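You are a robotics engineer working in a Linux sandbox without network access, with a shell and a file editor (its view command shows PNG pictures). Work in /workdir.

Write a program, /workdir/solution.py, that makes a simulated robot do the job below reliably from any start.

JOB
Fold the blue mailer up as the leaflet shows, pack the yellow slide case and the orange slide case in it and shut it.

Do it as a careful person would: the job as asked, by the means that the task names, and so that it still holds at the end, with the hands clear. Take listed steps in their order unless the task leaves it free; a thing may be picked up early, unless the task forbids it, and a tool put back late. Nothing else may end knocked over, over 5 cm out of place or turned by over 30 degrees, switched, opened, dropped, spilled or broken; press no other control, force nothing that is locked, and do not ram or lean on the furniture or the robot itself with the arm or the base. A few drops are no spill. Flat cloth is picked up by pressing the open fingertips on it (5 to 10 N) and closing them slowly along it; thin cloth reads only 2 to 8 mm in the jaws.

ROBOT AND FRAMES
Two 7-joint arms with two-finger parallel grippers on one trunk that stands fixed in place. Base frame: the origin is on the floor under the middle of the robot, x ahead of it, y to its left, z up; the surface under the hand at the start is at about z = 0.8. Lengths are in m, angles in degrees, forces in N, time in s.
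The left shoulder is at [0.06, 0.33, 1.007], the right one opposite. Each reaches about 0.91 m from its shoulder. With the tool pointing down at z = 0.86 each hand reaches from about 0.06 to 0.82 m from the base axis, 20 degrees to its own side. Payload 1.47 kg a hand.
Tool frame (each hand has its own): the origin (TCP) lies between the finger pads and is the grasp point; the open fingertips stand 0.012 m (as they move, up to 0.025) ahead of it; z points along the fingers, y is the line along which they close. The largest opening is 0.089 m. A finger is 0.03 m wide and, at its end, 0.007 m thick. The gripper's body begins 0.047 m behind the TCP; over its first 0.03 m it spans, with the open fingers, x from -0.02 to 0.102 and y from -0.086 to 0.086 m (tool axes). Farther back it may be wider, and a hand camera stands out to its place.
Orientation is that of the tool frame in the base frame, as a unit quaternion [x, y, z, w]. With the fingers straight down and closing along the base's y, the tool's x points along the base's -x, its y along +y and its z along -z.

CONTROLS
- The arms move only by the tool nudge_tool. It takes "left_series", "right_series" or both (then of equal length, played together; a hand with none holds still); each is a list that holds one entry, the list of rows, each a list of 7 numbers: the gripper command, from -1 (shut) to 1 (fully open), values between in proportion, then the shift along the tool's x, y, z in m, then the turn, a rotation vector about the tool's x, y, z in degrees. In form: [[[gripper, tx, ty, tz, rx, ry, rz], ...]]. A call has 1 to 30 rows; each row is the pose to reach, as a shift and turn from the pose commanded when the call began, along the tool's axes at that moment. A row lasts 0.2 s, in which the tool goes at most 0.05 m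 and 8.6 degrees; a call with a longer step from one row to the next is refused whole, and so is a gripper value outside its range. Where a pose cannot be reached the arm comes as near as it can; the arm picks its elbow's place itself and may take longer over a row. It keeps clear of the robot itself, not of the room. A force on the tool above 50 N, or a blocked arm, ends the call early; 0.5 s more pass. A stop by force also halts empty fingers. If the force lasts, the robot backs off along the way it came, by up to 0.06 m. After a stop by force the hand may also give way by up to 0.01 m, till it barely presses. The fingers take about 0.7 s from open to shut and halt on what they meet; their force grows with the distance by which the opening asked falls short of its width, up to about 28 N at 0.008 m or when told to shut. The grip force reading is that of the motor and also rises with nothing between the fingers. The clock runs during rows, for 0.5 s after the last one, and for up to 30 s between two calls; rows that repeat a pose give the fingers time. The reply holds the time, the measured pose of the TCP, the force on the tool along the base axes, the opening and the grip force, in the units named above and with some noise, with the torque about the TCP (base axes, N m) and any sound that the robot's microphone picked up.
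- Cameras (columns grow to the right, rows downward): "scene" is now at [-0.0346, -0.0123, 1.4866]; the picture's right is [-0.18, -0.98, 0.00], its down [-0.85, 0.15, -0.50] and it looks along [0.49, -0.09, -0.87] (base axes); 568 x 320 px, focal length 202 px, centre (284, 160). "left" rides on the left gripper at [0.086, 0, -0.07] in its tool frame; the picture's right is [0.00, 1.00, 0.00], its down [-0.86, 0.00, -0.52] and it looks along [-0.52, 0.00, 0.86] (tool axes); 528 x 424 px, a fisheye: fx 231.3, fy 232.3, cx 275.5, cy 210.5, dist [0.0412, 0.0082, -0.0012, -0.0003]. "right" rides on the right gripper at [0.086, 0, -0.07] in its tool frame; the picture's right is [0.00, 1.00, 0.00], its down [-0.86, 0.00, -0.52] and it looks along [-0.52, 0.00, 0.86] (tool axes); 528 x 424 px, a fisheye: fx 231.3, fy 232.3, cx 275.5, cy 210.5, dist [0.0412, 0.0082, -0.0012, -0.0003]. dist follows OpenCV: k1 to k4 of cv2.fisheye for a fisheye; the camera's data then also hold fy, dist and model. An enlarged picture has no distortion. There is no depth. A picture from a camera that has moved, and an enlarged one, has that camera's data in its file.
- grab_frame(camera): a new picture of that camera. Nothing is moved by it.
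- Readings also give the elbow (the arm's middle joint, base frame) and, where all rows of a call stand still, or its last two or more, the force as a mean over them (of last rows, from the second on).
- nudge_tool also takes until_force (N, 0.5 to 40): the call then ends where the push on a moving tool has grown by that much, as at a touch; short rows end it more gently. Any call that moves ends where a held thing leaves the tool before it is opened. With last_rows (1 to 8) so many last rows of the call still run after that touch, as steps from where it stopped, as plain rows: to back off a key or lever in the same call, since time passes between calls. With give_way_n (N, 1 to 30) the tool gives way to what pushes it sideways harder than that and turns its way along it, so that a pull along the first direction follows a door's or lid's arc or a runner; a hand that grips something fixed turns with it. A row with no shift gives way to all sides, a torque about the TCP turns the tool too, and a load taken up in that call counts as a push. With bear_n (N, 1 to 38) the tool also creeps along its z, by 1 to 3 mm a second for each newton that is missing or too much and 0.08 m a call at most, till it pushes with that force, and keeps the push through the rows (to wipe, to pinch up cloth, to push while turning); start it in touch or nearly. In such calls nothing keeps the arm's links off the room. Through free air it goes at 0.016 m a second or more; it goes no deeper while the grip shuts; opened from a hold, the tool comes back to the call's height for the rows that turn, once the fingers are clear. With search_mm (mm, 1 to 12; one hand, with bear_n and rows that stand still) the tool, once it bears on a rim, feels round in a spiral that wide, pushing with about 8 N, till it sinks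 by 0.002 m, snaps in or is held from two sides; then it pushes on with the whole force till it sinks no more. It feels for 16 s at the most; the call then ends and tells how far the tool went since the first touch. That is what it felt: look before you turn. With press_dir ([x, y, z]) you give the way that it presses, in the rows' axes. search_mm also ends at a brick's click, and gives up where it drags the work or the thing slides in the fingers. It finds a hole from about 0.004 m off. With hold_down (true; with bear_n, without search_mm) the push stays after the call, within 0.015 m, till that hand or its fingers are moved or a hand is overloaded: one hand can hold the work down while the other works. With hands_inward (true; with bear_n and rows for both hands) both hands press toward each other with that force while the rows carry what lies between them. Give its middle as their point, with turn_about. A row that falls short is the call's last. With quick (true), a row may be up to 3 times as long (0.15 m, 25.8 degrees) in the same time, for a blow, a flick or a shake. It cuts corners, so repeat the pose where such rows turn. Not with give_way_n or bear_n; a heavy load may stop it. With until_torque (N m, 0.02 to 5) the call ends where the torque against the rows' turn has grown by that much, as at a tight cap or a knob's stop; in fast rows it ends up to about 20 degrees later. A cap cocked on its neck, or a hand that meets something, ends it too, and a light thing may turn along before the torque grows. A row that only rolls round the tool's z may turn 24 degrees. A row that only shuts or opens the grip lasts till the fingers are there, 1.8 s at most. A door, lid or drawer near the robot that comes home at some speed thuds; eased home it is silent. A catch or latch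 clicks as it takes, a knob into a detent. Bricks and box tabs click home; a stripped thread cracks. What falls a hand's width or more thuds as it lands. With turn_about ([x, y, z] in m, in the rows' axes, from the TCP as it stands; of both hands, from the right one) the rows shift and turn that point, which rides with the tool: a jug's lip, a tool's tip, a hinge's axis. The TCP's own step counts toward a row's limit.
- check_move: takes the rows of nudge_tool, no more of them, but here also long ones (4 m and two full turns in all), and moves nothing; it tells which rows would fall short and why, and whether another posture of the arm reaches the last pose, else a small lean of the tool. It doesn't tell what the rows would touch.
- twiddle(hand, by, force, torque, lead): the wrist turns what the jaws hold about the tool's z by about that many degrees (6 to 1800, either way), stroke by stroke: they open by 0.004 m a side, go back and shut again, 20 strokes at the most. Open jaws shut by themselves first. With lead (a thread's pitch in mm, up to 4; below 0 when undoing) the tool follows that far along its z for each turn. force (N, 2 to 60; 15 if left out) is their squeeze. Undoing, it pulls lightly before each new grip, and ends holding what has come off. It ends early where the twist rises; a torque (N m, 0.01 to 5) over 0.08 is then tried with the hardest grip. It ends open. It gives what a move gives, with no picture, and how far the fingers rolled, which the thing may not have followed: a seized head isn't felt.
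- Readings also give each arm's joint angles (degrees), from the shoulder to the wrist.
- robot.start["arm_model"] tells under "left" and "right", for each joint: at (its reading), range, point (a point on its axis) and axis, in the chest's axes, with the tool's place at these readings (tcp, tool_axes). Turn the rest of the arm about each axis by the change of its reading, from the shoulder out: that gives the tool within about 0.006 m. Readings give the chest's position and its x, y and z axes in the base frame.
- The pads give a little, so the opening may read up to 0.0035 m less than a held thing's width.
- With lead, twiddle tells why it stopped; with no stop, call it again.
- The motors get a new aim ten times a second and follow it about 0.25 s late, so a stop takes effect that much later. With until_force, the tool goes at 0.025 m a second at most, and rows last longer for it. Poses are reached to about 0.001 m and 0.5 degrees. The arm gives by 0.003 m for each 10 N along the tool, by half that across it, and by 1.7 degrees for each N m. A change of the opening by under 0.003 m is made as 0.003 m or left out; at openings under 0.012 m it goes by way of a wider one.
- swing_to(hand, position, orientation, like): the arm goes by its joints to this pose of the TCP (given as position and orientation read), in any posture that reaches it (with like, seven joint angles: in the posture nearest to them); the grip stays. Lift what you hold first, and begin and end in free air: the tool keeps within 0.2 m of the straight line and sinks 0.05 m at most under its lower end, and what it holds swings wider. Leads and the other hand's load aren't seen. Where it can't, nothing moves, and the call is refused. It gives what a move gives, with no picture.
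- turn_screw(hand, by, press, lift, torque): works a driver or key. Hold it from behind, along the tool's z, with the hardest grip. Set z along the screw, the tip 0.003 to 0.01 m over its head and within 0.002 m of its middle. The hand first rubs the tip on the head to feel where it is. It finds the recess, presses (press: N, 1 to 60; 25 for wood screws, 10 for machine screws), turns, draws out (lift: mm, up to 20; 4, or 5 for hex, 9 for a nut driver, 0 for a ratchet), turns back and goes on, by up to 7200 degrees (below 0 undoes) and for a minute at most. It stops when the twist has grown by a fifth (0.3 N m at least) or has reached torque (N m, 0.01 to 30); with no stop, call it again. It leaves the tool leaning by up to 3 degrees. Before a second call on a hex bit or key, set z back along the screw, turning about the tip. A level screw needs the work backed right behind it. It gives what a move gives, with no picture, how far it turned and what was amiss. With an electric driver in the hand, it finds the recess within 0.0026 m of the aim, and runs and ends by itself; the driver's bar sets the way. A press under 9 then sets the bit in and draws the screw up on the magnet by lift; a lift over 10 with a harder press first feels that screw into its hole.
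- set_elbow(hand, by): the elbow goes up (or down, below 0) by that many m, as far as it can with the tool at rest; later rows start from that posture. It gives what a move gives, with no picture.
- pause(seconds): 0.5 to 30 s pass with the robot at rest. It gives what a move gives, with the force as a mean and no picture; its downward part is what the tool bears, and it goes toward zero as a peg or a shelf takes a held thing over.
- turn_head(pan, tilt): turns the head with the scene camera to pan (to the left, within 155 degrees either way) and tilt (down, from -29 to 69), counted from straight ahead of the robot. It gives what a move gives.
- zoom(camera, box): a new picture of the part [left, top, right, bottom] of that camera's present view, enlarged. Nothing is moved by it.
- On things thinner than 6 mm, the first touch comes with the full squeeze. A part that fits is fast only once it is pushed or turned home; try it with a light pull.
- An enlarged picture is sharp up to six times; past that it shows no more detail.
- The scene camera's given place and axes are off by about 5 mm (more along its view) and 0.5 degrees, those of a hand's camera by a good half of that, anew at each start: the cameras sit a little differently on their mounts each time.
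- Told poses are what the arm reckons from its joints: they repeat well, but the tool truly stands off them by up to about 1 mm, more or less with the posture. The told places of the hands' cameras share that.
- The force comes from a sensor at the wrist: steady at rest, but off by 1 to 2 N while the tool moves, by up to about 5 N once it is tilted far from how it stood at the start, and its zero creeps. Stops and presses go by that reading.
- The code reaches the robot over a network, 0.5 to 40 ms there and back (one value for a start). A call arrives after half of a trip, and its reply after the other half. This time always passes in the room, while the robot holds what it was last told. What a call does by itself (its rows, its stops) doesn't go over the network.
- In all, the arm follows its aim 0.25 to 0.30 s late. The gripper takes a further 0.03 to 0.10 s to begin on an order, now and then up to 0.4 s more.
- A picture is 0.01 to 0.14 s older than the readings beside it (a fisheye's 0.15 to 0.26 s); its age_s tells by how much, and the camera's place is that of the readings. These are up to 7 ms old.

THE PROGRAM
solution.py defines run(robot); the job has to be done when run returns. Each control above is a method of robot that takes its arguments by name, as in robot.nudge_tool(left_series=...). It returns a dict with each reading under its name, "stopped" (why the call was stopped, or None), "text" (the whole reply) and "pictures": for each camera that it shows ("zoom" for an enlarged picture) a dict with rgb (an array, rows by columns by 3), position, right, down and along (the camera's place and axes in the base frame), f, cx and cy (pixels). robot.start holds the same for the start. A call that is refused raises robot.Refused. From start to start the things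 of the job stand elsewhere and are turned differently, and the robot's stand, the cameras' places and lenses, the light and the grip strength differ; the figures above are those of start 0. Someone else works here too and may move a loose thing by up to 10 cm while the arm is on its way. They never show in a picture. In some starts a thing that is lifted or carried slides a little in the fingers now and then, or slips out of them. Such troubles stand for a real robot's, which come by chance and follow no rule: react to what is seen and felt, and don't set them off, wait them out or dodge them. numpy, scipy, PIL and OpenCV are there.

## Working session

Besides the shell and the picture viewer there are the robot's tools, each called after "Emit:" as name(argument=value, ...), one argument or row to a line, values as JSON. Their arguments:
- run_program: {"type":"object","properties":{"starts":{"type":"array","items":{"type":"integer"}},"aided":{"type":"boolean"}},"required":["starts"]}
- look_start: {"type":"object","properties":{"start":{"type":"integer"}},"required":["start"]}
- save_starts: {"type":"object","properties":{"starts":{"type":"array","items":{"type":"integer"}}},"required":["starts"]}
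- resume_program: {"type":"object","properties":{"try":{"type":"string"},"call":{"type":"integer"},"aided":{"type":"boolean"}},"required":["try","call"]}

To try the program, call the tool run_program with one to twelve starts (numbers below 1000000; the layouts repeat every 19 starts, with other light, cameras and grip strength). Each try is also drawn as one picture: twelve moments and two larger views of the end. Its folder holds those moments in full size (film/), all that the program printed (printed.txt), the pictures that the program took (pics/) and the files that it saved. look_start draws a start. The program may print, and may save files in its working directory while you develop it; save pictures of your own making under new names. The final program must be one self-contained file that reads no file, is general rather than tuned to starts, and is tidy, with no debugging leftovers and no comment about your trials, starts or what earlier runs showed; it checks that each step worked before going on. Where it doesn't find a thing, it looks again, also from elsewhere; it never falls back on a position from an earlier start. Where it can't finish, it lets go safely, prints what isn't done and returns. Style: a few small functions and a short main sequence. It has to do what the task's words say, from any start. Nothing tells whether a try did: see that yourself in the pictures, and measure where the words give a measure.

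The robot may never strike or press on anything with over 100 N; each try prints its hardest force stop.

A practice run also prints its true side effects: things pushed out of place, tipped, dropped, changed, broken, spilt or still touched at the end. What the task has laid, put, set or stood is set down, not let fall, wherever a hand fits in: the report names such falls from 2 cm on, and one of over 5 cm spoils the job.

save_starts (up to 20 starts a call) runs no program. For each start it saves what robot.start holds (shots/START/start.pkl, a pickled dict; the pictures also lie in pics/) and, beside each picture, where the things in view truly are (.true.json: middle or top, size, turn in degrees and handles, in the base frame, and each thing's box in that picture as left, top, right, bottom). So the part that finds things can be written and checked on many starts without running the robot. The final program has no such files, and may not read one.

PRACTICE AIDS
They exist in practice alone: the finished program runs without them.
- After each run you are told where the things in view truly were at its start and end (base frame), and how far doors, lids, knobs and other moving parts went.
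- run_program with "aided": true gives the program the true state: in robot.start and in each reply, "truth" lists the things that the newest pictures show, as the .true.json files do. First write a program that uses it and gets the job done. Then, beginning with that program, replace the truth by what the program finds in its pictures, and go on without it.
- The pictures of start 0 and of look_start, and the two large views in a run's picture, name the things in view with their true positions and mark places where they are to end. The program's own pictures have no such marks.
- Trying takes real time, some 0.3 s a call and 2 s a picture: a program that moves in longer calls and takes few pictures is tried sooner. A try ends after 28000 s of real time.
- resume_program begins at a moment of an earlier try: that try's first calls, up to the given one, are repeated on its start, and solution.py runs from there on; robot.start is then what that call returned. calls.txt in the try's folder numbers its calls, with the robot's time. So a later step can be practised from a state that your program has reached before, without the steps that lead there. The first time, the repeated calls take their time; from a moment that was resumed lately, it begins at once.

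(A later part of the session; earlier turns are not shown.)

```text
truly, parts that move: blue mailer left back ear turns from 90 (shut) to 0 (open) degrees: 0 at the start, -27.9 to 149.4 on the way, 89.4 at the end; blue mailer left side turns from 90 (shut) to 0 (open) degrees: 0 at the start, 0 to 146.6 on the way, 90.2 at the end; blue mailer back wall turns from 90 (shut) to 0 (open) degrees: -0 at the start, -0.1 to 90.5 on the way, 87.3 at the end; blue mailer left lid wing turns from 90 (shut) to 0 (open) degrees: 0 at the start, 0 to 172 on the way, 101.6 at the end; blue mailer lid turns from 90 (shut) to 0 (open) degrees: 0 at the start, 0 to 93.7 on the way, 93.7 at the end; blue mailer left front ear turns from 90 (shut) to 0 (open) degrees: -0 at the start, -27.9 to 149 on the way, 89.6 at the end; blue mailer right back ear turns from 90 (shut) to 0 (open) degrees: 0 at the start, -22.3 to 148.4 on the way, 89.4 at the end; blue mailer front wall turns from 90 (shut) to 0 (open) degrees: -0 at the start, -0 to 90.6 on the way, 89.4 at the end

start 213: the program ran to its end; ended at 730 s after 357 calls; force stops 0; side effects: none; picture: runs/067_start213/film.png
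truly, at the start (base frame, m): blue mailer middle [0.38, 0.168, 0.816], turned 0.0 degrees; yellow slide case middle [0.312, -0.09, 0.824], turned 0.0 degrees; blue mailer inside top [0.38, 0.17, 0.818], turned 0.0 degrees; orange slide case middle [0.431, -0.139, 0.824], turned -63.0 degrees; blue mailer back wall middle [0.38, 0.268, 0.816], turned to -0.0 degrees (shut 90.0, open 0.0); blue mailer right back ear middle [0.479, 0.267, 0.816], turned to 0.0 degrees (shut 90.0, open 0.0); packing board middle [0.38, 0.195, 0.807], turned -90.0 degrees; blue mailer left back ear middle [0.281, 0.267, 0.816], turned to 0.0 degrees (shut 90.0, open 0.0); blue mailer lid middle [0.38, 0.362, 0.816], turned to 0.0 degrees (shut 90.0, open 0.0); blue mailer right side middle [0.479, 0.168, 0.816], turned to 0.0 degrees (shut 90.0, open 0.0); blue mailer left side middle [0.281, 0.168, 0.816], turned to 0.0 degrees (shut 90.0, open 0.0); blue mailer right lid wing middle [0.469, 0.365, 0.816], turned to 0.0 degrees (shut 90.0, open 0.0); blue mailer left lid wing middle [0.291, 0.365, 0.816], turned to 0.0 degrees (shut 90.0, open 0.0); blue mailer inner wall middle [0.38, 0.018, 0.816], turned to 0.0 degrees (shut 90.0, open 0.0); mailer leaflet middle [0.63, 0.195, 0.933], turned -90.0 degrees; blue mailer wall top middle [0.38, 0.043, 0.816], turned to 0.0 degrees (shut 90.0, open 0.0)
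truly, at the end (base frame, m): blue mailer middle [0.38, 0.164, 0.816], turned -1.0 degrees; blue mailer inside top [0.38, 0.166, 0.818], turned -1.0 degrees; blue mailer wall top middle [0.379, 0.091, 0.862], turned to 80.8 degrees (shut 90.0, open 0.0); blue mailer front wall middle [0.379, 0.087, 0.839], turned to 89.4 degrees (shut 90.0, open 0.0); blue mailer inner wall middle [0.379, 0.094, 0.84], turned to 98.1 degrees (shut 90.0, open 0.0); blue mailer lid flap middle [0.379, 0.099, 0.841], turned to 86.5 degrees (shut 90.0, open 0.0); blue mailer lid middle [0.38, 0.171, 0.86], turned to 93.2 degrees (shut 90.0, open 0.0); blue mailer back wall middle [0.381, 0.242, 0.839], turned to 87.9 degrees (shut 90.0, open 0.0); blue mailer left back ear middle [0.329, 0.238, 0.839], turned to 89.4 degrees (shut 90.0, open 0.0); blue mailer right back ear middle [0.432, 0.237, 0.839], turned to 89.4 degrees (shut 90.0, open 0.0); blue mailer left lid wing middle [0.312, 0.169, 0.843], turned to 101.9 degrees (shut 90.0, open 0.0); blue mailer right lid wing middle [0.448, 0.168, 0.843], turned to 102.6 degrees (shut 90.0, open 0.0); blue mailer left side middle [0.303, 0.165, 0.839], turned to 89.3 degrees (shut 90.0, open 0.0); blue mailer right side middle [0.457, 0.163, 0.839], turned to 89.3 degrees (shut 90.0, open 0.0); packing board middle [0.38, 0.195, 0.807], turned -90.0 degrees; mailer leaflet middle [0.63, 0.195, 0.933], turned -90.0 degrees
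truly, parts that move: blue mailer back wall turns from 90 (shut) to 0 (open) degrees: -0 at the start, -0.1 to 90.6 on the way, 87.9 at the end; blue mailer right back ear turns from 90 (shut) to 0 (open) degrees: 0 at the start, -23.9 to 147.4 on the way, 89.4 at the end; blue mailer left back ear turns from 90 (shut) to 0 (open) degrees: 0 at the start, -26.1 to 149.7 on the way, 89.4 at the end; blue mailer lid turns from 90 (shut) to 0 (open) degrees: 0 at the start, 0 to 93.2 on the way, 93.2 at the end; blue mailer right side turns from 90 (shut) to 0 (open) degrees: 0 at the start, 0 to 144.6 on the way, 89.3 at the end; blue mailer left side turns from 90 (shut) to 0 (open) degrees: 0 at the start, 0 to 145.4 on the way, 89.3 at the end; blue mailer right lid wing turns from 90 (shut) to 0 (open) degrees: 0 at the start, 0 to 172 on the way, 102.6 at the end; blue mailer left lid wing turns from 90 (shut) to 0 (open) degrees: 0 at the start, 0 to 172 on the way, 101.9 at the end

start 215: the program ran to its end; ended at 706 s after 345 calls; force stops 0; side effects: none; picture: runs/067_start215/film.png
truly, at the start (base frame, m): blue mailer middle [0.38, 0.218, 0.816], turned 0.0 degrees; yellow slide case middle [0.289, -0.023, 0.824], turned -89.0 degrees; blue mailer inside top [0.38, 0.22, 0.818], turned 0.0 degrees; orange slide case middle [0.426, -0.051, 0.824], turned 2.0 degrees; blue mailer inner wall middle [0.38, 0.068, 0.816], turned to 0.0 degrees (shut 90.0, open 0.0); blue mailer wall top middle [0.38, 0.093, 0.816], turned to 0.0 degrees (shut 90.0, open 0.0); blue mailer front wall middle [0.38, 0.119, 0.816], turned to -0.0 degrees (shut 90.0, open 0.0); blue mailer right front ear middle [0.479, 0.117, 0.816], turned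 to -0.0 degrees (shut 90.0, open 0.0); blue mailer left front ear middle [0.281, 0.117, 0.816], turned to -0.0 degrees (shut 90.0, open 0.0); blue mailer left side middle [0.281, 0.218, 0.816], turned to 0.0 degrees (shut 90.0, open 0.0); blue mailer left back ear middle [0.281, 0.317, 0.816], turned to 0.0 degrees (shut 90.0, open 0.0); packing board middle [0.38, 0.245, 0.807], turned -90.0 degrees; blue mailer back wall middle [0.38, 0.318, 0.816], turned to -0.0 degrees (shut 90.0, open 0.0); blue mailer right side middle [0.479, 0.218, 0.816], turned to 0.0 degrees (shut 90.0, open 0.0); booklet middle [0.6, -0.21, 0.803], turned -97.0 degrees; booklet middle [0.6, -0.21, 0.801], turned -86.0 degrees
truly, at the end (base frame, m): blue mailer middle [0.381, 0.213, 0.816], turned 0.0 degrees; blue mailer inside top [0.381, 0.215, 0.818], turned 0.0 degrees; blue mailer wall top middle [0.382, 0.14, 0.862], turned to 80.8 degrees (shut 90.0, open 0.0); blue mailer front wall middle [0.382, 0.136, 0.839], turned to 89.4 degrees (shut 90.0, open 0.0); blue mailer lid flap middle [0.382, 0.148, 0.842], turned to 86.1 degrees (shut 90.0, open 0.0); blue mailer inner wall middle [0.382, 0.143, 0.84], turned to 98.2 degrees (shut 90.0, open 0.0); blue mailer lid middle [0.381, 0.22, 0.861], turned to 93.5 degrees (shut 90.0, open 0.0); blue mailer back wall middle [0.381, 0.291, 0.839], turned to 87.3 degrees (shut 90.0, open 0.0); blue mailer left back ear middle [0.33, 0.286, 0.839], turned to 89.4 degrees (shut 90.0, open 0.0); blue mailer right back ear middle [0.432, 0.287, 0.839], turned to 89.4 degrees (shut 90.0, open 0.0); blue mailer left lid wing middle [0.313, 0.217, 0.844], turned to 101.9 degrees (shut 90.0, open 0.0); blue mailer right lid wing middle [0.45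, 0.218, 0.844], turned to 101.6 degrees (shut 90.0, open 0.0); blue mailer left side middle [0.305, 0.213, 0.839], turned to 90.2 degrees (shut 90.0, open 0.0); blue mailer right side middle [0.458, 0.213, 0.839], turned to 89.8 degrees (shut 90.0, open 0.0); packing board middle [0.38, 0.245, 0.807], turned -90.0 degrees; mailer leaflet middle [0.63, 0.245, 0.933], turned -90.0 degrees
truly, parts that move: blue mailer inner wall turns from 90 (shut) to 0 (open) degrees: 0 at the start, 0 to 109.7 on the way, 98.2 at the end; blue mailer wall top turns from 90 (shut) to 0 (open) degrees: 0 at the start, 0 to 98 on the way, 80.8 at the end; blue mailer front wall turns from 90 (shut) to 0 (open) degrees: -0 at the start, -0 to 90.8 on the way, 89.4 at the end; blue mailer right front ear turns from 90 (shut) to 0 (open) degrees: -0 at the start, -18.6 to 147.9 on the way, 89.6 at the end; blue mailer left front ear turns from 90 (shut) to 0 (open) degrees: -0 at the start, -22.1 to 148 on the way, 89.6 at the end; blue mailer left side turns from 90 (shut) to 0 (open) degrees: 0 at the start, 0 to 143.9 on the way, 90.2 at the end; blue mailer left back ear turns from 90 (shut) to 0 (open) degrees: 0 at the start, -22.1 to 148 on the way, 89.4 at the end; blue mailer back wall turns from 90 (shut) to 0 (open) degrees: -0 at the start, -0.1 to 90.5 on the way, 87.3 at the end

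start 216: the program ran to its end; ended at 746 s after 365 calls; force stops 0; side effects: none; picture: runs/067_start216/film.png
truly, at the start (base frame, m): blue mailer middle [0.33, 0.068, 0.816], turned 0.0 degrees; yellow slide case middle [0.25, -0.197, 0.824], turned -95.0 degrees; blue mailer inside top [0.33, 0.07, 0.818], turned 0.0 degrees; orange slide case middle [0.366, -0.238, 0.824], turned -99.0 degrees; mailer leaflet middle [0.58, 0.095, 0.933], turned -90.0 degrees; blue mailer right back ear middle [0.429, 0.167, 0.816], turned to 0.0 degrees (shut 90.0, open 0.0); blue mailer right side middle [0.429, 0.068, 0.816], turned to 0.0 degrees (shut 90.0, open 0.0); blue mailer back wall middle [0.33, 0.168, 0.816], turned to -0.0 degrees (shut 90.0, open 0.0); blue mailer right lid wing middle [0.419, 0.265, 0.816], turned to 0.0 degrees (shut 90.0, open 0.0); packing board middle [0.33, 0.095, 0.807], turned -90.0 degrees; blue mailer lid middle [0.33, 0.262, 0.816], turned to 0.0 degrees (shut 90.0, open 0.0); blue mailer right front ear middle [0.429, -0.033, 0.816], turned to -0.0 degrees (shut 90.0, open 0.0); blue mailer inner wall middle [0.33, -0.082, 0.816], turned to 0.0 degrees (shut 90.0, open 0.0); blue mailer front wall middle [0.33, -0.031, 0.816], turned to -0.0 degrees (shut 90.0, open 0.0); blue mailer left back ear middle [0.231, 0.167, 0.816], turned to 0.0 degrees (shut 90.0, open 0.0); blue mailer left side middle [0.231, 0.068, 0.816], turned to 0.0 degrees (shut 90.0, open 0.0)
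truly, at the end (base frame, m): blue mailer middle [0.36, 0.062, 0.816], turned -1.0 degrees; blue mailer inside top [0.36, 0.063, 0.818], turned -1.0 degrees; blue mailer wall top middle [0.359, -0.012, 0.862], turned to 82.1 degrees (shut 90.0, open 0.0); blue mailer lid flap middle [0.359, -0.004, 0.844], turned to 86.8 degrees (shut 90.0, open 0.0); blue mailer front wall middle [0.359, -0.015, 0.839], turned to 89.4 degrees (shut 90.0, open 0.0); blue mailer inner wall middle [0.359, -0.008, 0.84], turned to 96.9 degrees (shut 90.0, open 0.0); blue mailer lid middle [0.36, 0.069, 0.862], turned to 92.7 degrees (shut 90.0, open 0.0); blue mailer back wall middle [0.361, 0.139, 0.839], turned to 87.2 degrees (shut 90.0, open 0.0); blue mailer left back ear middle [0.31, 0.136, 0.839], turned to 89.4 degrees (shut 90.0, open 0.0); blue mailer right back ear middle [0.413, 0.134, 0.839], turned to 89.4 degrees (shut 90.0, open 0.0); blue mailer right lid wing middle [0.429, 0.065, 0.845], turned to 102.0 degrees (shut 90.0, open 0.0); blue mailer left lid wing middle [0.292, 0.067, 0.845], turned to 100.9 degrees (shut 90.0, open 0.0); blue mailer right side middle [0.437, 0.06, 0.839], turned to 89.1 degrees (shut 90.0, open 0.0); blue mailer left side middle [0.283, 0.063, 0.839], turned to 89.1 degrees (shut 90.0, open 0.0); packing board middle [0.33, 0.095, 0.807], turned -90.0 degrees; mailer leaflet middle [0.58, 0.095, 0.933], turned -90.0 degrees
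truly, parts that move: blue mailer right back ear turns from 90 (shut) to 0 (open) degrees: 0 at the start, -26.5 to 148.1 on the way, 89.4 at the end; blue mailer right side turns from 90 (shut) to 0 (open) degrees: 0 at the start, 0 to 145.5 on the way, 89.1 at the end; blue mailer back wall turns from 90 (shut) to 0 (open) degrees: -0 at the start, -0.1 to 90.6 on the way, 87.2 at the end; blue mailer right lid wing turns from 90 (shut) to 0 (open) degrees: 0 at the start, 0 to 172 on the way, 102 at the end; blue mailer lid turns from 90 (shut) to 0 (open) degrees: 0 at the start, 0 to 92.7 on the way, 92.7 at the end; blue mailer right front ear turns from 90 (shut) to 0 (open) degrees: -0 at the start, -26.5 to 147.2 on the way, 89.6 at the end; blue mailer inner wall turns from 90 (shut) to 0 (open) degrees: 0 at the start, 0 to 105 on the way, 96.9 at the end; blue mailer front wall turns from 90 (shut) to 0 (open) degrees: -0 at the start, -0 to 90.7 on the way, 89.4 at the end

start 218: the program ran to its end; ended at 808 s after 407 calls; force stops 0; side effects: none; picture: runs/067_start218/film.png
truly, at the start (base frame, m): blue mailer middle [0.38, 0.168, 0.816], turned 0.0 degrees; yellow slide case middle [0.313, -0.122, 0.824], turned 83.0 degrees; blue mailer inside top [0.38, 0.17, 0.818], turned 0.0 degrees; orange slide case middle [0.436, -0.152, 0.822], turned -19.0 degrees; blue mailer left side middle [0.281, 0.168, 0.816], turned to 0.0 degrees (shut 90.0, open 0.0); packing board middle [0.38, 0.195, 0.807], turned -90.0 degrees; blue mailer back wall middle [0.38, 0.268, 0.816], turned to -0.0 degrees (shut 90.0, open 0.0); blue mailer front wall middle [0.38, 0.069, 0.816], turned to -0.0 degrees (shut 90.0, open 0.0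); blue mailer left back ear middle [0.281, 0.267, 0.816], turned to 0.0 degrees (shut 90.0, open 0.0); blue mailer left front ear middle [0.281, 0.067, 0.816], turned to -0.0 degrees (shut 90.0, open 0.0); blue mailer right side middle [0.479, 0.168, 0.816], turned to 0.0 degrees (shut 90.0, open 0.0); blue mailer wall top middle [0.38, 0.043, 0.816], turned to 0.0 degrees (shut 90.0, open 0.0); blue mailer inner wall middle [0.38, 0.018, 0.816], turned to 0.0 degrees (shut 90.0, open 0.0); blue mailer right back ear middle [0.479, 0.267, 0.816], turned to 0.0 degrees (shut 90.0, open 0.0); blue mailer right front ear middle [0.479, 0.067, 0.816], turned to -0.0 degrees (shut 90.0, open 0.0); mailer leaflet middle [0.63, 0.195, 0.933], turned -90.0 degrees
truly, at the end (base frame, m): blue mailer middle [0.38, 0.164, 0.816], turned 1.0 degrees; blue mailer inside top [0.38, 0.166, 0.818], turned 1.0 degrees; blue mailer wall top middle [0.381, 0.09, 0.862], turned to 80.3 degrees (shut 90.0, open 0.0); blue mailer lid flap middle [0.381, 0.099, 0.843], turned to 86.6 degrees (shut 90.0, open 0.0); blue mailer front wall middle [0.381, 0.087, 0.839], turned to 89.4 degrees (shut 90.0, open 0.0); blue mailer inner wall middle [0.381, 0.094, 0.84], turned to 98.6 degrees (shut 90.0, open 0.0); blue mailer lid middle [0.38, 0.171, 0.861], turned to 93.0 degrees (shut 90.0, open 0.0); blue mailer back wall middle [0.38, 0.242, 0.839], turned to 87.3 degrees (shut 90.0, open 0.0); blue mailer right back ear middle [0.431, 0.238, 0.839], turned to 89.4 degrees (shut 90.0, open 0.0); blue mailer left back ear middle [0.329, 0.237, 0.839], turned to 89.4 degrees (shut 90.0, open 0.0); blue mailer left lid wing middle [0.312, 0.167, 0.844], turned to 102.0 degrees (shut 90.0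, open 0.0); blue mailer right lid wing middle [0.449, 0.169, 0.844], turned to 101.5 degrees (shut 90.0, open 0.0); blue mailer left side middle [0.304, 0.163, 0.839], turned to 90.4 degrees (shut 90.0, open 0.0); blue mailer right side middle [0.457, 0.164, 0.839], turned to 89.8 degrees (shut 90.0, open 0.0); packing board middle [0.38, 0.195, 0.807], turned -90.0 degrees; mailer leaflet middle [0.63, 0.195, 0.933], turned -90.0 degrees
truly, parts that move: blue mailer left side turns from 90 (shut) to 0 (open) degrees: 0 at the start, 0 to 144.5 on the way, 90.4 at the end; blue mailer back wall turns from 90 (shut) to 0 (open) degrees: -0 at the start, -0.1 to 90.6 on the way, 87.3 at the end; blue mailer front wall turns from 90 (shut) to 0 (open) degrees: -0 at the start, -0.1 to 90.7 on the way, 89.4 at the end; blue mailer left back ear turns from 90 (shut) to 0 (open) degrees: 0 at the start, -23.7 to 148.3 on the way, 89.4 at the end; blue mailer left front ear turns from 90 (shut) to 0 (open) degrees: -0 at the start, -23.8 to 149.4 on the way, 89.6 at the end; blue mailer right side turns from 90 (shut) to 0 (open) degrees: 0 at the start, 0 to 143.1 on the way, 89.8 at the end; blue mailer wall top turns from 90 (shut) to 0 (open) degrees: 0 at the start, 0 to 98.1 on the way, 80.3 at the end; blue mailer inner wall turns from 90 (shut) to 0 (open) degrees: 0 at the start, 0 to 110.3 on the way, 98.6 at the end

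start 220: the program ran to its end; ended at 725 s after 360 calls; force stops 0; side effects: none; picture: runs/067_start220/film.png
truly, at the start (base frame, m): blue mailer middle [0.326, 0.126, 0.816], turned 0.0 degrees; yellow slide case middle [0.258, -0.133, 0.824], turned 0.0 degrees; blue mailer inside top [0.326, 0.127, 0.818], turned 0.0 degrees; orange slide case middle [0.387, -0.173, 0.824], turned -47.0 degrees; blue mailer inner wall middle [0.326, -0.025, 0.816], turned to 0.0 degrees (shut 90.0, open 0.0); blue mailer right front ear middle [0.425, 0.024, 0.816], turned to -0.0 degrees (shut 90.0, open 0.0); blue mailer wall top middle [0.326, 0.001, 0.816], turned to 0.0 degrees (shut 90.0, open 0.0); blue mailer front wall middle [0.326, 0.026, 0.816], turned to -0.0 degrees (shut 90.0, open 0.0); booklet middle [0.55, -0.31, 0.803], turned -97.0 degrees; booklet middle [0.55, -0.31, 0.801], turned -86.0 degrees; blue mailer right side middle [0.425, 0.126, 0.816], turned to 0.0 degrees (shut 90.0, open 0.0); mailer leaflet middle [0.58, 0.145, 0.933], turned -90.0 degrees; blue mailer back wall middle [0.326, 0.225, 0.816], turned to -0.0 degrees (shut 90.0, open 0.0); packing board middle [0.326, 0.152, 0.807], turned -90.0 degrees; blue mailer right back ear middle [0.425, 0.224, 0.816], turned to 0.0 degrees (shut 90.0, open 0.0); blue mailer left side middle [0.227, 0.126, 0.816], turned to 0.0 degrees (shut 90.0, open 0.0)
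truly, at the end (base frame, m): blue mailer middle [0.361, 0.117, 0.816], turned 0.0 degrees; blue mailer inside top [0.361, 0.119, 0.818], turned 0.0 degrees; blue mailer wall top middle [0.361, 0.044, 0.862], turned to 84.2 degrees (shut 90.0, open 0.0); blue mailer front wall middle [0.361, 0.041, 0.839], turned to 89.4 degrees (shut 90.0, open 0.0); blue mailer lid flap middle [0.361, 0.052, 0.841], turned to 86.0 degrees (shut 90.0, open 0.0); blue mailer inner wall middle [0.361, 0.048, 0.84], turned to 94.9 degrees (shut 90.0, open 0.0); blue mailer lid middle [0.361, 0.125, 0.86], turned to 93.5 degrees (shut 90.0, open 0.0); blue mailer back wall middle [0.362, 0.195, 0.839], turned to 87.3 degrees (shut 90.0, open 0.0); blue mailer right back ear middle [0.413, 0.191, 0.839], turned to 89.4 degrees (shut 90.0, open 0.0); blue mailer left back ear middle [0.31, 0.191, 0.839], turned to 89.4 degrees (shut 90.0, open 0.0); blue mailer left lid wing middle [0.293, 0.122, 0.844], turned to 101.3 degrees (shut 90.0, open 0.0); blue mailer right lid wing middle [0.43, 0.122, 0.844], turned to 101.7 degrees (shut 90.0, open 0.0); blue mailer left side middle [0.285, 0.118, 0.839], turned to 89.8 degrees (shut 90.0, open 0.0); blue mailer right side middle [0.438, 0.117, 0.839], turned to 90.2 degrees (shut 90.0, open 0.0); packing board middle [0.326, 0.153, 0.807], turned -90.0 degrees; mailer leaflet middle [0.58, 0.145, 0.933], turned -90.0 degrees
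truly, parts that move: blue mailer inner wall turns from 90 (shut) to 0 (open) degrees: 0 at the start, 0 to 109.3 on the way, 94.9 at the end; blue mailer right front ear turns from 90 (shut) to 0 (open) degrees: -0 at the start, -21.5 to 148.1 on the way, 89.6 at the end; blue mailer wall top turns from 90 (shut) to 0 (open) degrees: 0 at the start, 0 to 98.1 on the way, 84.2 at the end; blue mailer front wall turns from 90 (shut) to 0 (open) degrees: -0 at the start, -0 to 90.6 on the way, 89.4 at the end; blue mailer right side turns from 90 (shut) to 0 (open) degrees: 0 at the start, 0 to 143.7 on the way, 90.2 at the end; blue mailer back wall turns from 90 (shut) to 0 (open) degrees: -0 at the start, -0.1 to 90.6 on the way, 87.3 at the end; blue mailer right back ear turns from 90 (shut) to 0 (open) degrees: 0 at the start, -21.4 to 148 on the way, 89.4 at the end; blue mailer left side turns from 90 (shut) to 0 (open) degrees: 0 at the start, 0 to 146.8 on the way, 89.8 at the end

start 222: the program ran to its end; ended at 743 s after 364 calls; force stops 0; side effects: none; picture: runs/067_start222/film.png
truly, at the start (base frame, m): blue mailer middle [0.43, 0.068, 0.816], turned 0.0 degrees; yellow slide case middle [0.362, -0.19, 0.824], turned 0.0 degrees; blue mailer inside top [0.43, 0.07, 0.818], turned 0.0 degrees; orange slide case middle [0.459, -0.2, 0.824], turned -95.0 degrees; blue mailer inner wall middle [0.43, -0.082, 0.816], turned to 0.0 degrees (shut 90.0, open 0.0); blue mailer left side middle [0.331, 0.068, 0.816], turned to 0.0 degrees (shut 90.0, open 0.0); blue mailer left back ear middle [0.331, 0.167, 0.816], turned to 0.0 degrees (shut 90.0, open 0.0); blue mailer back wall middle [0.43, 0.168, 0.816], turned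 to -0.0 degrees (shut 90.0, open 0.0); packing board middle [0.43, 0.095, 0.807], turned -90.0 degrees; blue mailer wall top middle [0.43, -0.057, 0.816], turned to 0.0 degrees (shut 90.0, open 0.0); blue mailer left lid wing middle [0.341, 0.265, 0.816], turned to 0.0 degrees (shut 90.0, open 0.0); blue mailer left front ear middle [0.331, -0.033, 0.816], turned to -0.0 degrees (shut 90.0, open 0.0); blue mailer front wall middle [0.43, -0.031, 0.816], turned to -0.0 degrees (shut 90.0, open 0.0); blue mailer lid middle [0.43, 0.262, 0.816], turned to 0.0 degrees (shut 90.0, open 0.0); blue mailer right side middle [0.529, 0.069, 0.816], turned to 0.0 degrees (shut 90.0, open 0.0); blue mailer right back ear middle [0.529, 0.167, 0.816], turned to 0.0 degrees (shut 90.0, open 0.0)
truly, at the end (base frame, m): blue mailer middle [0.428, 0.062, 0.816], turned 1.0 degrees; blue mailer inside top [0.428, 0.064, 0.818], turned 1.0 degrees; blue mailer wall top middle [0.429, -0.012, 0.862], turned to 84.3 degrees (shut 90.0, open 0.0); blue mailer lid flap middle [0.429, -0.003, 0.845], turned to 87.4 degrees (shut 90.0, open 0.0); blue mailer front wall middle [0.429, -0.015, 0.839], turned to 89.4 degrees (shut 90.0, open 0.0); blue mailer inner wall middle [0.429, -0.008, 0.84], turned to 94.8 degrees (shut 90.0, open 0.0); blue mailer lid middle [0.428, 0.069, 0.862], turned to 92.0 degrees (shut 90.0, open 0.0); blue mailer back wall middle [0.427, 0.14, 0.839], turned to 87.2 degrees (shut 90.0, open 0.0); blue mailer left back ear middle [0.376, 0.135, 0.839], turned to 89.3 degrees (shut 90.0, open 0.0); blue mailer right back ear middle [0.479, 0.136, 0.839], turned to 89.3 degrees (shut 90.0, open 0.0); blue mailer right lid wing middle [0.497, 0.067, 0.846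], turned to 101.6 degrees (shut 90.0, open 0.0); blue mailer left lid wing middle [0.36, 0.065, 0.846], turned to 101.4 degrees (shut 90.0, open 0.0); blue mailer right side middle [0.505, 0.063, 0.839], turned to 89.0 degrees (shut 90.0, open 0.0); blue mailer left side middle [0.351, 0.061, 0.839], turned to 89.0 degrees (shut 90.0, open 0.0); packing board middle [0.43, 0.095, 0.807], turned -90.0 degrees; mailer leaflet middle [0.68, 0.095, 0.933], turned -90.0 degrees
truly, parts that move: blue mailer inner wall turns from 90 (shut) to 0 (open) degrees: 0 at the start, 0 to 109.3 on the way, 94.8 at the end; blue mailer left side turns from 90 (shut) to 0 (open) degrees: 0 at the start, 0 to 142.3 on the way, 89 at the end; blue mailer left back ear turns from 90 (shut) to 0 (open) degrees: 0 at the start, -17.7 to 149.1 on the way, 89.3 at the end; blue mailer back wall turns from 90 (shut) to 0 (open) degrees: -0 at the start, -0.1 to 90.6 on the way, 87.2 at the end; blue mailer wall top turns from 90 (shut) to 0 (open) degrees: 0 at the start, 0 to 98.5 on the way, 84.3 at the end; blue mailer left lid wing turns from 90 (shut) to 0 (open) degrees: 0 at the start, 0 to 171.4 on the way, 101.4 at the end; blue mailer left front ear turns from 90 (shut) to 0 (open) degrees: -0 at the start, -17.7 to 149.1 on the way, 89.6 at the end; blue mailer front wall turns from 90 (shut) to 0 (open) degrees: -0 at the start, -0 to 90.7 on the way, 89.4 at the end

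start 223: the program ran to its end; ended at 728 s after 364 calls; force stops 0; side effects: none; picture: runs/067_start223/film.png
truly, at the start (base frame, m): blue mailer middle [0.32, 0.041, 0.816], turned 1.0 degrees; yellow slide case middle [0.251, -0.237, 0.824], turned 68.0 degrees; blue mailer inside top [0.32, 0.043, 0.818], turned 1.0 degrees; orange slide case middle [0.391, -0.217, 0.824], turned 1.0 degrees; blue mailer right side middle [0.419, 0.042, 0.816], turned to 0.0 degrees (shut 90.0, open 0.0); mailer leaflet middle [0.58, 0.095, 0.933], turned -90.0 degrees; blue mailer right back ear middle [0.418, 0.141, 0.816], turned to 0.0 degrees (shut 90.0, open 0.0); packing board middle [0.32, 0.068, 0.807], turned -89.0 degrees; blue mailer inner wall middle [0.322, -0.11, 0.816], turned to 0.0 degrees (shut 90.0, open 0.0); blue mailer right front ear middle [0.42, -0.06, 0.816], turned to -0.0 degrees (shut 90.0, open 0.0); blue mailer back wall middle [0.319, 0.14, 0.816], turned to -0.0 degrees (shut 90.0, open 0.0); blue mailer front wall middle [0.321, -0.058, 0.816], turned to -0.0 degrees (shut 90.0, open 0.0); blue mailer wall top middle [0.322, -0.084, 0.816], turned to 0.0 degrees (shut 90.0, open 0.0); blue mailer left side middle [0.221, 0.04, 0.816], turned to 0.0 degrees (shut 90.0, open 0.0); booklet middle [0.55, -0.36, 0.803], turned -97.0 degrees; booklet middle [0.55, -0.36, 0.801], turned -86.0 degrees
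truly, at the end (base frame, m): blue mailer middle [0.36, 0.037, 0.816], turned -1.0 degrees; blue mailer inside top [0.36, 0.038, 0.818], turned -1.0 degrees; blue mailer wall top middle [0.359, -0.037, 0.862], turned to 80.6 degrees (shut 90.0, open 0.0); blue mailer lid flap middle [0.359, -0.029, 0.843], turned to 86.5 degrees (shut 90.0, open 0.0); blue mailer front wall middle [0.358, -0.04, 0.839], turned to 89.4 degrees (shut 90.0, open 0.0); blue mailer inner wall middle [0.359, -0.033, 0.84], turned to 98.4 degrees (shut 90.0, open 0.0); blue mailer lid middle [0.36, 0.044, 0.861], turned to 93.1 degrees (shut 90.0, open 0.0); blue mailer back wall middle [0.361, 0.114, 0.839], turned to 87.2 degrees (shut 90.0, open 0.0); blue mailer right back ear middle [0.412, 0.109, 0.839], turned to 89.3 degrees (shut 90.0, open 0.0); blue mailer left back ear middle [0.309, 0.111, 0.839], turned to 89.4 degrees (shut 90.0, open 0.0); blue mailer right lid wing middle [0.428, 0.04, 0.844], turned to 101.2 degrees (shut 90.0, open 0.0); blue mailer left lid wing middle [0.291, 0.042, 0.844], turned to 101.2 degrees (shut 90.0, open 0.0); blue mailer right side middle [0.436, 0.036, 0.839], turned to 89.2 degrees (shut 90.0, open 0.0); blue mailer left side middle [0.283, 0.038, 0.839], turned to 89.6 degrees (shut 90.0, open 0.0); packing board middle [0.32, 0.068, 0.807], turned -89.0 degrees; mailer leaflet middle [0.58, 0.095, 0.933], turned -90.0 degrees
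truly, parts that move: blue mailer right side turns from 90 (shut) to 0 (open) degrees: 0 at the start, 0 to 142.7 on the way, 89.2 at the end; blue mailer right back ear turns from 90 (shut) to 0 (open) degrees: 0 at the start, -18.9 to 147 on the way, 89.3 at the end; blue mailer inner wall turns from 90 (shut) to 0 (open) degrees: 0 at the start, 0 to 110.2 on the way, 98.4 at the end; blue mailer right front ear turns from 90 (shut) to 0 (open) degrees: -0 at the start, -18.9 to 148.3 on the way, 89.6 at the end; blue mailer back wall turns from 90 (shut) to 0 (open) degrees: -0 at the start, -0.1 to 90.6 on the way, 87.2 at the end; blue mailer front wall turns from 90 (shut) to 0 (open) degrees: -0 at the start, -0 to 90.6 on the way, 89.4 at the end; blue mailer wall top turns from 90 (shut) to 0 (open) degrees: 0 at the start, 0 to 98 on the way, 80.6 at the end; blue mailer left side turns from 90 (shut) to 0 (open) degrees: 0 at the start, 0 to 146.2 on the way, 89.6 at the end

start 226: the program ran to its end; ended at 732 s after 363 calls; force stops 0; side effects: none; picture: runs/067_start226/film.png
truly, at the start (base frame, m): blue mailer middle [0.319, 0.107, 0.816], turned 0.0 degrees; yellow slide case middle [0.249, -0.151, 0.824], turned 0.0 degrees; blue mailer inside top [0.319, 0.109, 0.818], turned 0.0 degrees; orange slide case middle [0.352, -0.203, 0.824], turned 96.0 degrees; blue mailer back wall middle [0.319, 0.206, 0.816], turned to -0.0 degrees (shut 90.0, open 0.0); blue mailer right side middle [0.418, 0.106, 0.816], turned to 0.0 degrees (shut 90.0, open 0.0); blue mailer right back ear middle [0.418, 0.205, 0.816], turned to 0.0 degrees (shut 90.0, open 0.0); packing board middle [0.319, 0.134, 0.807], turned -90.0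 degrees; mailer leaflet middle [0.58, 0.145, 0.933], turned -90.0 degrees; blue mailer left side middle [0.219, 0.107, 0.816], turned to 0.0 degrees (shut 90.0, open 0.0); blue mailer left back ear middle [0.22, 0.206, 0.816], turned to 0.0 degrees (shut 90.0, open 0.0); blue mailer lid middle [0.319, 0.3, 0.816], turned to 0.0 degrees (shut 90.0, open 0.0); blue mailer front wall middle [0.318, 0.008, 0.816], turned to -0.0 degrees (shut 90.0, open 0.0); blue mailer right lid wing middle [0.409, 0.303, 0.816], turned to 0.0 degrees (shut 90.0, open 0.0); blue mailer right front ear middle [0.417, 0.005, 0.816], turned to -0.0 degrees (shut 90.0, open 0.0); blue mailer inner wall middle [0.318, -0.044, 0.816], turned to 0.0 degrees (shut 90.0, open 0.0)
truly, at the end (base frame, m): blue mailer middle [0.362, 0.101, 0.816], turned -1.0 degrees; blue mailer inside top [0.362, 0.103, 0.818], turned -1.0 degrees; blue mailer wall top middle [0.361, 0.028, 0.862], turned to 80.8 degrees (shut 90.0, open 0.0); blue mailer lid flap middle [0.361, 0.036, 0.843], turned to 86.5 degrees (shut 90.0, open 0.0); blue mailer front wall middle [0.361, 0.025, 0.839], turned to 89.4 degrees (shut 90.0, open 0.0); blue mailer inner wall middle [0.361, 0.032, 0.84], turned to 98.2 degrees (shut 90.0, open 0.0); blue mailer lid middle [0.363, 0.108, 0.861], turned to 93.0 degrees (shut 90.0, open 0.0); blue mailer back wall middle [0.364, 0.179, 0.839], turned to 87.3 degrees (shut 90.0, open 0.0); blue mailer left back ear middle [0.312, 0.176, 0.839], turned to 89.4 degrees (shut 90.0, open 0.0); blue mailer right back ear middle [0.415, 0.174, 0.839], turned to 89.3 degrees (shut 90.0, open 0.0); blue mailer left lid wing middle [0.294, 0.107, 0.844], turned to 100.9 degrees (shut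 90.0, open 0.0); blue mailer right lid wing middle [0.431, 0.104, 0.844], turned to 101.8 degrees (shut 90.0, open 0.0); blue mailer left side middle [0.286, 0.103, 0.839], turned to 89.2 degrees (shut 90.0, open 0.0); blue mailer right side middle [0.439, 0.1, 0.839], turned to 89.2 degrees (shut 90.0, open 0.0); packing board middle [0.319, 0.134, 0.807], turned -90.0 degrees; mailer leaflet middle [0.58, 0.145, 0.933], turned -90.0 degrees
truly, parts that move: blue mailer back wall turns from 90 (shut) to 0 (open) degrees: -0 at the start, -0.1 to 90.5 on the way, 87.3 at the end; blue mailer right side turns from 90 (shut) to 0 (open) degrees: 0 at the start, 0 to 143.6 on the way, 89.2 at the end; blue mailer right back ear turns from 90 (shut) to 0 (open) degrees: 0 at the start, -21.3 to 144.6 on the way, 89.3 at the end; blue mailer left side turns from 90 (shut) to 0 (open) degrees: 0 at the start, 0 to 142.5 on the way, 89.2 at the end; blue mailer left back ear turns from 90 (shut) to 0 (open) degrees: 0 at the start, -18.5 to 151.2 on the way, 89.4 at the end; blue mailer lid turns from 90 (shut) to 0 (open) degrees: 0 at the start, 0 to 93 on the way, 93 at the end; blue mailer front wall turns from 90 (shut) to 0 (open) degrees: -0 at the start, -0 to 90.7 on the way, 89.4 at the end; blue mailer right lid wing turns from 90 (shut) to 0 (open) degrees: 0 at the start, 0 to 172 on the way, 101.8 at the end

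start 227: the program ran to its end; ended at 725 s after 354 calls; force stops 0; side effects: none; picture: runs/067_start227/film.png
truly, at the start (base frame, m): blue mailer middle [0.48, 0.168, 0.816], turned 0.0 degrees; yellow slide case middle [0.425, -0.156, 0.82], turned -180.0 degrees; blue mailer inside top [0.48, 0.17, 0.818], turned 0.0 degrees; orange slide case middle [0.542, -0.073, 0.824], turned 58.0 degrees; blue mailer left back ear middle [0.381, 0.267, 0.816], turned to 0.0 degrees (shut 90.0, open 0.0); blue mailer left side middle [0.381, 0.168, 0.816], turned to 0.0 degrees (shut 90.0, open 0.0); blue mailer back wall middle [0.48, 0.268, 0.816], turned to -0.0 degrees (shut 90.0, open 0.0); blue mailer inner wall middle [0.48, 0.018, 0.816], turned to 0.0 degrees (shut 90.0, open 0.0); blue mailer left lid wing middle [0.391, 0.365, 0.816], turned to 0.0 degrees (shut 90.0, open 0.0); packing board middle [0.48, 0.195, 0.807], turned -90.0 degrees; blue mailer wall top middle [0.48, 0.043, 0.816], turned to 0.0 degrees (shut 90.0, open 0.0); blue mailer lid middle [0.48, 0.362, 0.816], turned to 0.0 degrees (shut 90.0, open 0.0); blue mailer left front ear middle [0.381, 0.067, 0.816], turned to -0.0 degrees (shut 90.0, open 0.0); blue mailer front wall middle [0.48, 0.069, 0.816], turned to -0.0 degrees (shut 90.0, open 0.0); blue mailer right back ear middle [0.579, 0.267, 0.816], turned to 0.0 degrees (shut 90.0, open 0.0); blue mailer right side middle [0.579, 0.169, 0.816], turned to 0.0 degrees (shut 90.0, open 0.0)
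truly, at the end (base frame, m): blue mailer middle [0.481, 0.171, 0.816], turned 0.0 degrees; blue mailer inside top [0.481, 0.173, 0.818], turned 0.0 degrees; blue mailer wall top middle [0.481, 0.098, 0.862], turned to 80.0 degrees (shut 90.0, open 0.0); blue mailer lid flap middle [0.481, 0.106, 0.844], turned to 88.2 degrees (shut 90.0, open 0.0); blue mailer front wall middle [0.481, 0.094, 0.839], turned to 89.4 degrees (shut 90.0, open 0.0); blue mailer inner wall middle [0.481, 0.101, 0.84], turned to 99.0 degrees (shut 90.0, open 0.0); blue mailer lid middle [0.481, 0.177, 0.862], turned to 91.6 degrees (shut 90.0, open 0.0); blue mailer back wall middle [0.481, 0.248, 0.839], turned to 88.4 degrees (shut 90.0, open 0.0); blue mailer right back ear middle [0.532, 0.245, 0.839], turned to 89.4 degrees (shut 90.0, open 0.0); blue mailer left back ear middle [0.429, 0.245, 0.839], turned to 89.4 degrees (shut 90.0, open 0.0); blue mailer left lid wing middle [0.412, 0.175, 0.845], turned to 102.0 degrees (shut 90.0, open 0.0); blue mailer right lid wing middle [0.549, 0.175, 0.845], turned to 101.8 degrees (shut 90.0, open 0.0); blue mailer left side middle [0.404, 0.171, 0.839], turned to 89.1 degrees (shut 90.0, open 0.0); blue mailer right side middle [0.558, 0.171, 0.839], turned to 89.1 degrees (shut 90.0, open 0.0); packing board middle [0.48, 0.195, 0.807], turned -90.0 degrees; mailer leaflet middle [0.738, 0.195, 0.933], turned -90.0 degrees
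truly, parts that move: blue mailer left back ear turns from 90 (shut) to 0 (open) degrees: 0 at the start, -27.9 to 147.4 on the way, 89.4 at the end; blue mailer left side turns from 90 (shut) to 0 (open) degrees: 0 at the start, 0 to 146.5 on the way, 89.1 at the end; blue mailer back wall turns from 90 (shut) to 0 (open) degrees: -0 at the start, -0.1 to 90.5 on the way, 88.4 at the end; blue mailer inner wall turns from 90 (shut) to 0 (open) degrees: 0 at the start, 0 to 111.1 on the way, 99 at the end; blue mailer left lid wing turns from 90 (shut) to 0 (open) degrees: 0 at the start, 0 to 172 on the way, 102 at the end; blue mailer wall top turns from 90 (shut) to 0 (open) degrees: 0 at the start, 0 to 98.2 on the way, 80 at the end; blue mailer lid turns from 90 (shut) to 0 (open) degrees: 0 at the start, 0 to 91.6 on the way, 91.6 at the end; blue mailer left front ear turns from 90 (shut) to 0 (open) degrees: -0 at the start, -27.9 to 149.2 on the way, 89.6 at the end
```

```bash
cd /workdir; cmp solution.py old/final_067.py && echo same; ls runs/067_start210 runs/067_start210/pics | head -60; tail -40 runs/067_start210/calls.txt | cut -c1-200; grep -n "def fold_sides" -A75 steps.py
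```

```text
same
runs/067_start210:
calls.txt
film
film.png
pics
printed.txt
solution.py

runs/067_start210/pics:
000_left.json
000_left.png
000_right.json
000_right.png
000_scene.json
000_scene.png
001_left.json
001_left.png
002_right.json
002_right.png
003_scene.json
003_scene.png
006_left.json
006_left.png
007_right.json
007_right.png
011_left.json
011_left.png
012_right.json
012_right.png
016_left.json
016_left.png
017_right.json
017_right.png
025_right.json
025_right.png
028_right.json
028_right.png
029_right.json
029_right.png
031_right.json
031_right.png
036_left.json
036_left.png
049_left.json
049_left.png
074_left.json
074_left.png
078_left.json
078_left.png
106_left.json
106_left.png
109_left.json
109_left.png
120_left.json
120_left.png
123_left.json
123_left.png
67 116.8 s nudge_tool
68 118.4 s nudge_tool
69 119.4 s nudge_tool
70 120.4 s nudge_tool
71 122.4 s nudge_tool
72 124.3 s nudge_tool
73 125.5 s nudge_tool
74 127.1 s nudge_tool
75 128.1 s nudge_tool
76 129.0 s nudge_tool
77 131.0 s nudge_tool
78 133.0 s nudge_tool
79 136.7 s nudge_tool
80 137.7 s nudge_tool
81 138.5 s nudge_tool
82 139.2 s nudge_tool
83 151.8 s pause
84 153.5 s nudge_tool
85 155.3 s nudge_tool
86 156.4 s nudge_tool
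87 156.5 s grab_frame
88 157.9 s nudge_tool
89 159.0 s nudge_tool
90 159.0 s grab_frame
91 167.4 s nudge_tool
92 169.2 s nudge_tool
93 172.3 s nudge_tool
94 173.3 s nudge_tool
95 191.8 s pause
96 193.6 s nudge_tool
97 195.4 s nudge_tool
98 196.5 s nudge_tool
99 196.5 s grab_frame
100 197.9 s nudge_tool
101 199.1 s nudge_tool
102 199.1 s grab_frame
103 207.7 s nudge_tool
104 209.5 s nudge_tool
105 210.9 s nudge_tool
106 212.9 s nudge_tool
157:def fold_sides(arms, box):
158-    hold(arms, box, 'right', -40, 35, 32, 90)
159-    for end in ENDS:
160-        fold(arms, box, end + ' side', 30, 50, 149, 12, 82)
161-
162-
163-def fold_ear(arms, box, hand, name):
164-    """Leads shut fingers round the crease of an ear, which stands on its edge."""
165-    sign, flat = ENDS[name.split()[0]], PANELS[name][1]
166-
167-    def at(angle):
168-        along, normal = swing(flat, -sign * X, angle)
169-        finger = max(abs(normal[:2]) @ (6, 15), abs(normal[:2]) @ (12.5, 8))
170-        return box.pose((77.5 * sign, 0, 10) + 74 * flat + 34 * along + (1.5 + finger) * normal, 270 * SIDE[hand])
171-    start, peak = box.angles[name] - 25, 150 if box.angles[name] < 40 else 162
172-    travel(arms, box, {hand: at(start)})
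173-    arms.move({hand: [at(angle) for angle in np.linspace(start + 10, peak, 16)]})
174-    arms.robot.pause(seconds=4)
175-    arms.move({hand: [at(angle) for angle in np.linspace(peak - 15, 55, 5)]})
176-
177-
178-def fold_ears(arms, box, hand, part):
179-    for _ in range(4):
180-        ears = [name for name in PANELS if part in name and box.angles[name] < 70]
181-        if not ears:
182-            return
183-        for name in ears:
184-            fold_ear(arms, box, hand, name)
185-        inspect(arms, box, hand, 50 * SIDE[hand], dict.fromkeys(ears, 85))
186-    raise Unfinished(f'a {part} does not stay in')
187-
188-
189-def turn_ears_in(arms, box):
190-    box.angles.update({name: -17 for name in PANELS if name.endswith(' ear')})
191-    fold_ears(arms, box, 'left', 'back ear')
192-    arms.ease_off('right')
193-    hold(arms, box, 'left', 48, 35, 32, -80)
194-    fold_ears(arms, box, 'right', 'front ear')
195-
196-
197-# ---------------------------------------------------------------- the front wall
198-
199-LOCKED = {'near side': 89, 'far side': 89, 'near front ear': 89.5, 'far front ear': 89.5,
200-          'front wall': 89.5, 'wall top': 82, 'inner wall': 97}
201-SPRUNG = {'front wall': 55, 'wall top': 40, 'inner wall': 40}
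202-
203-
204-def front_pose(box, y, z, lean, gap=0, pad=None):
205-    """The right hand on the mailer's middle line, its wrist leant toward the front."""
206-    return box.pose((0, y, z), -180, -lean * Y, gap, pad)
207-
208-
209-def raise_front(arms, box):
210-    """Lifts the front wall by the edge of the inner wall, so that a finger gets under it."""
211-    def at(wall, knee, inward=6.2):
212-        _, y, z = (0, -76.5, 1.5) + 48 * swing(-Y, Z, wall)[0] + 47.5 * swing(-Y, Z, wall + knee)[0]
213-        return front_pose(box, y + inward, max(z - 9, 2.7), 22, 45, -Y)
214-    arc = ((0, 10), (4, 17), (9, 22), (16, 27), (25, 30), (35, 34), (45, 37), (55, 38))
215-    for _ in range(5):
216-        pry(arms, box, 'right', -180, np.array([0, -121.5, 1.5]), -Y, 50.5)
217-        arms.move({'right': [at(0, 10, -4)] + [at(*angles) for angles in arc]}, 8)
218-        arms.move({'right': [front_pose(box, y, z, 22, 45, -Y) for y, z in ((-150, 60), (-165, 90))]}, 15)
219-        inspect(arms, box, 'right', -120, {'front wall': 28, 'inner wall': 15})
220-        if box.angles['front wall'] > 18:
221-            return
222-    raise Unfinished('the front wall does not come up')
223-
224-
225-def crease_top(arms, box, way, dwell):
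226-    """Pushes the front wall upright from below, goes over it by way, and presses the wall top flat on the ears."""
227-    for _ in range(3):
228-        travel(arms, box, {'right': front_pose(box, -172, 12, 35)})
229-        push = [front_pose(box, y, way[0][1] - lower, 35) for y, lower in ((-125, 32), (-105, 18), (-86.5, 8))]
230-        if arms.move({'right': push}, 8) and arms.move({'right': [front_pose(box, *point) for point in way]}, 3):
231-            break
232-        inspect(arms, box, 'right', -120, {'front wall': 45})
```

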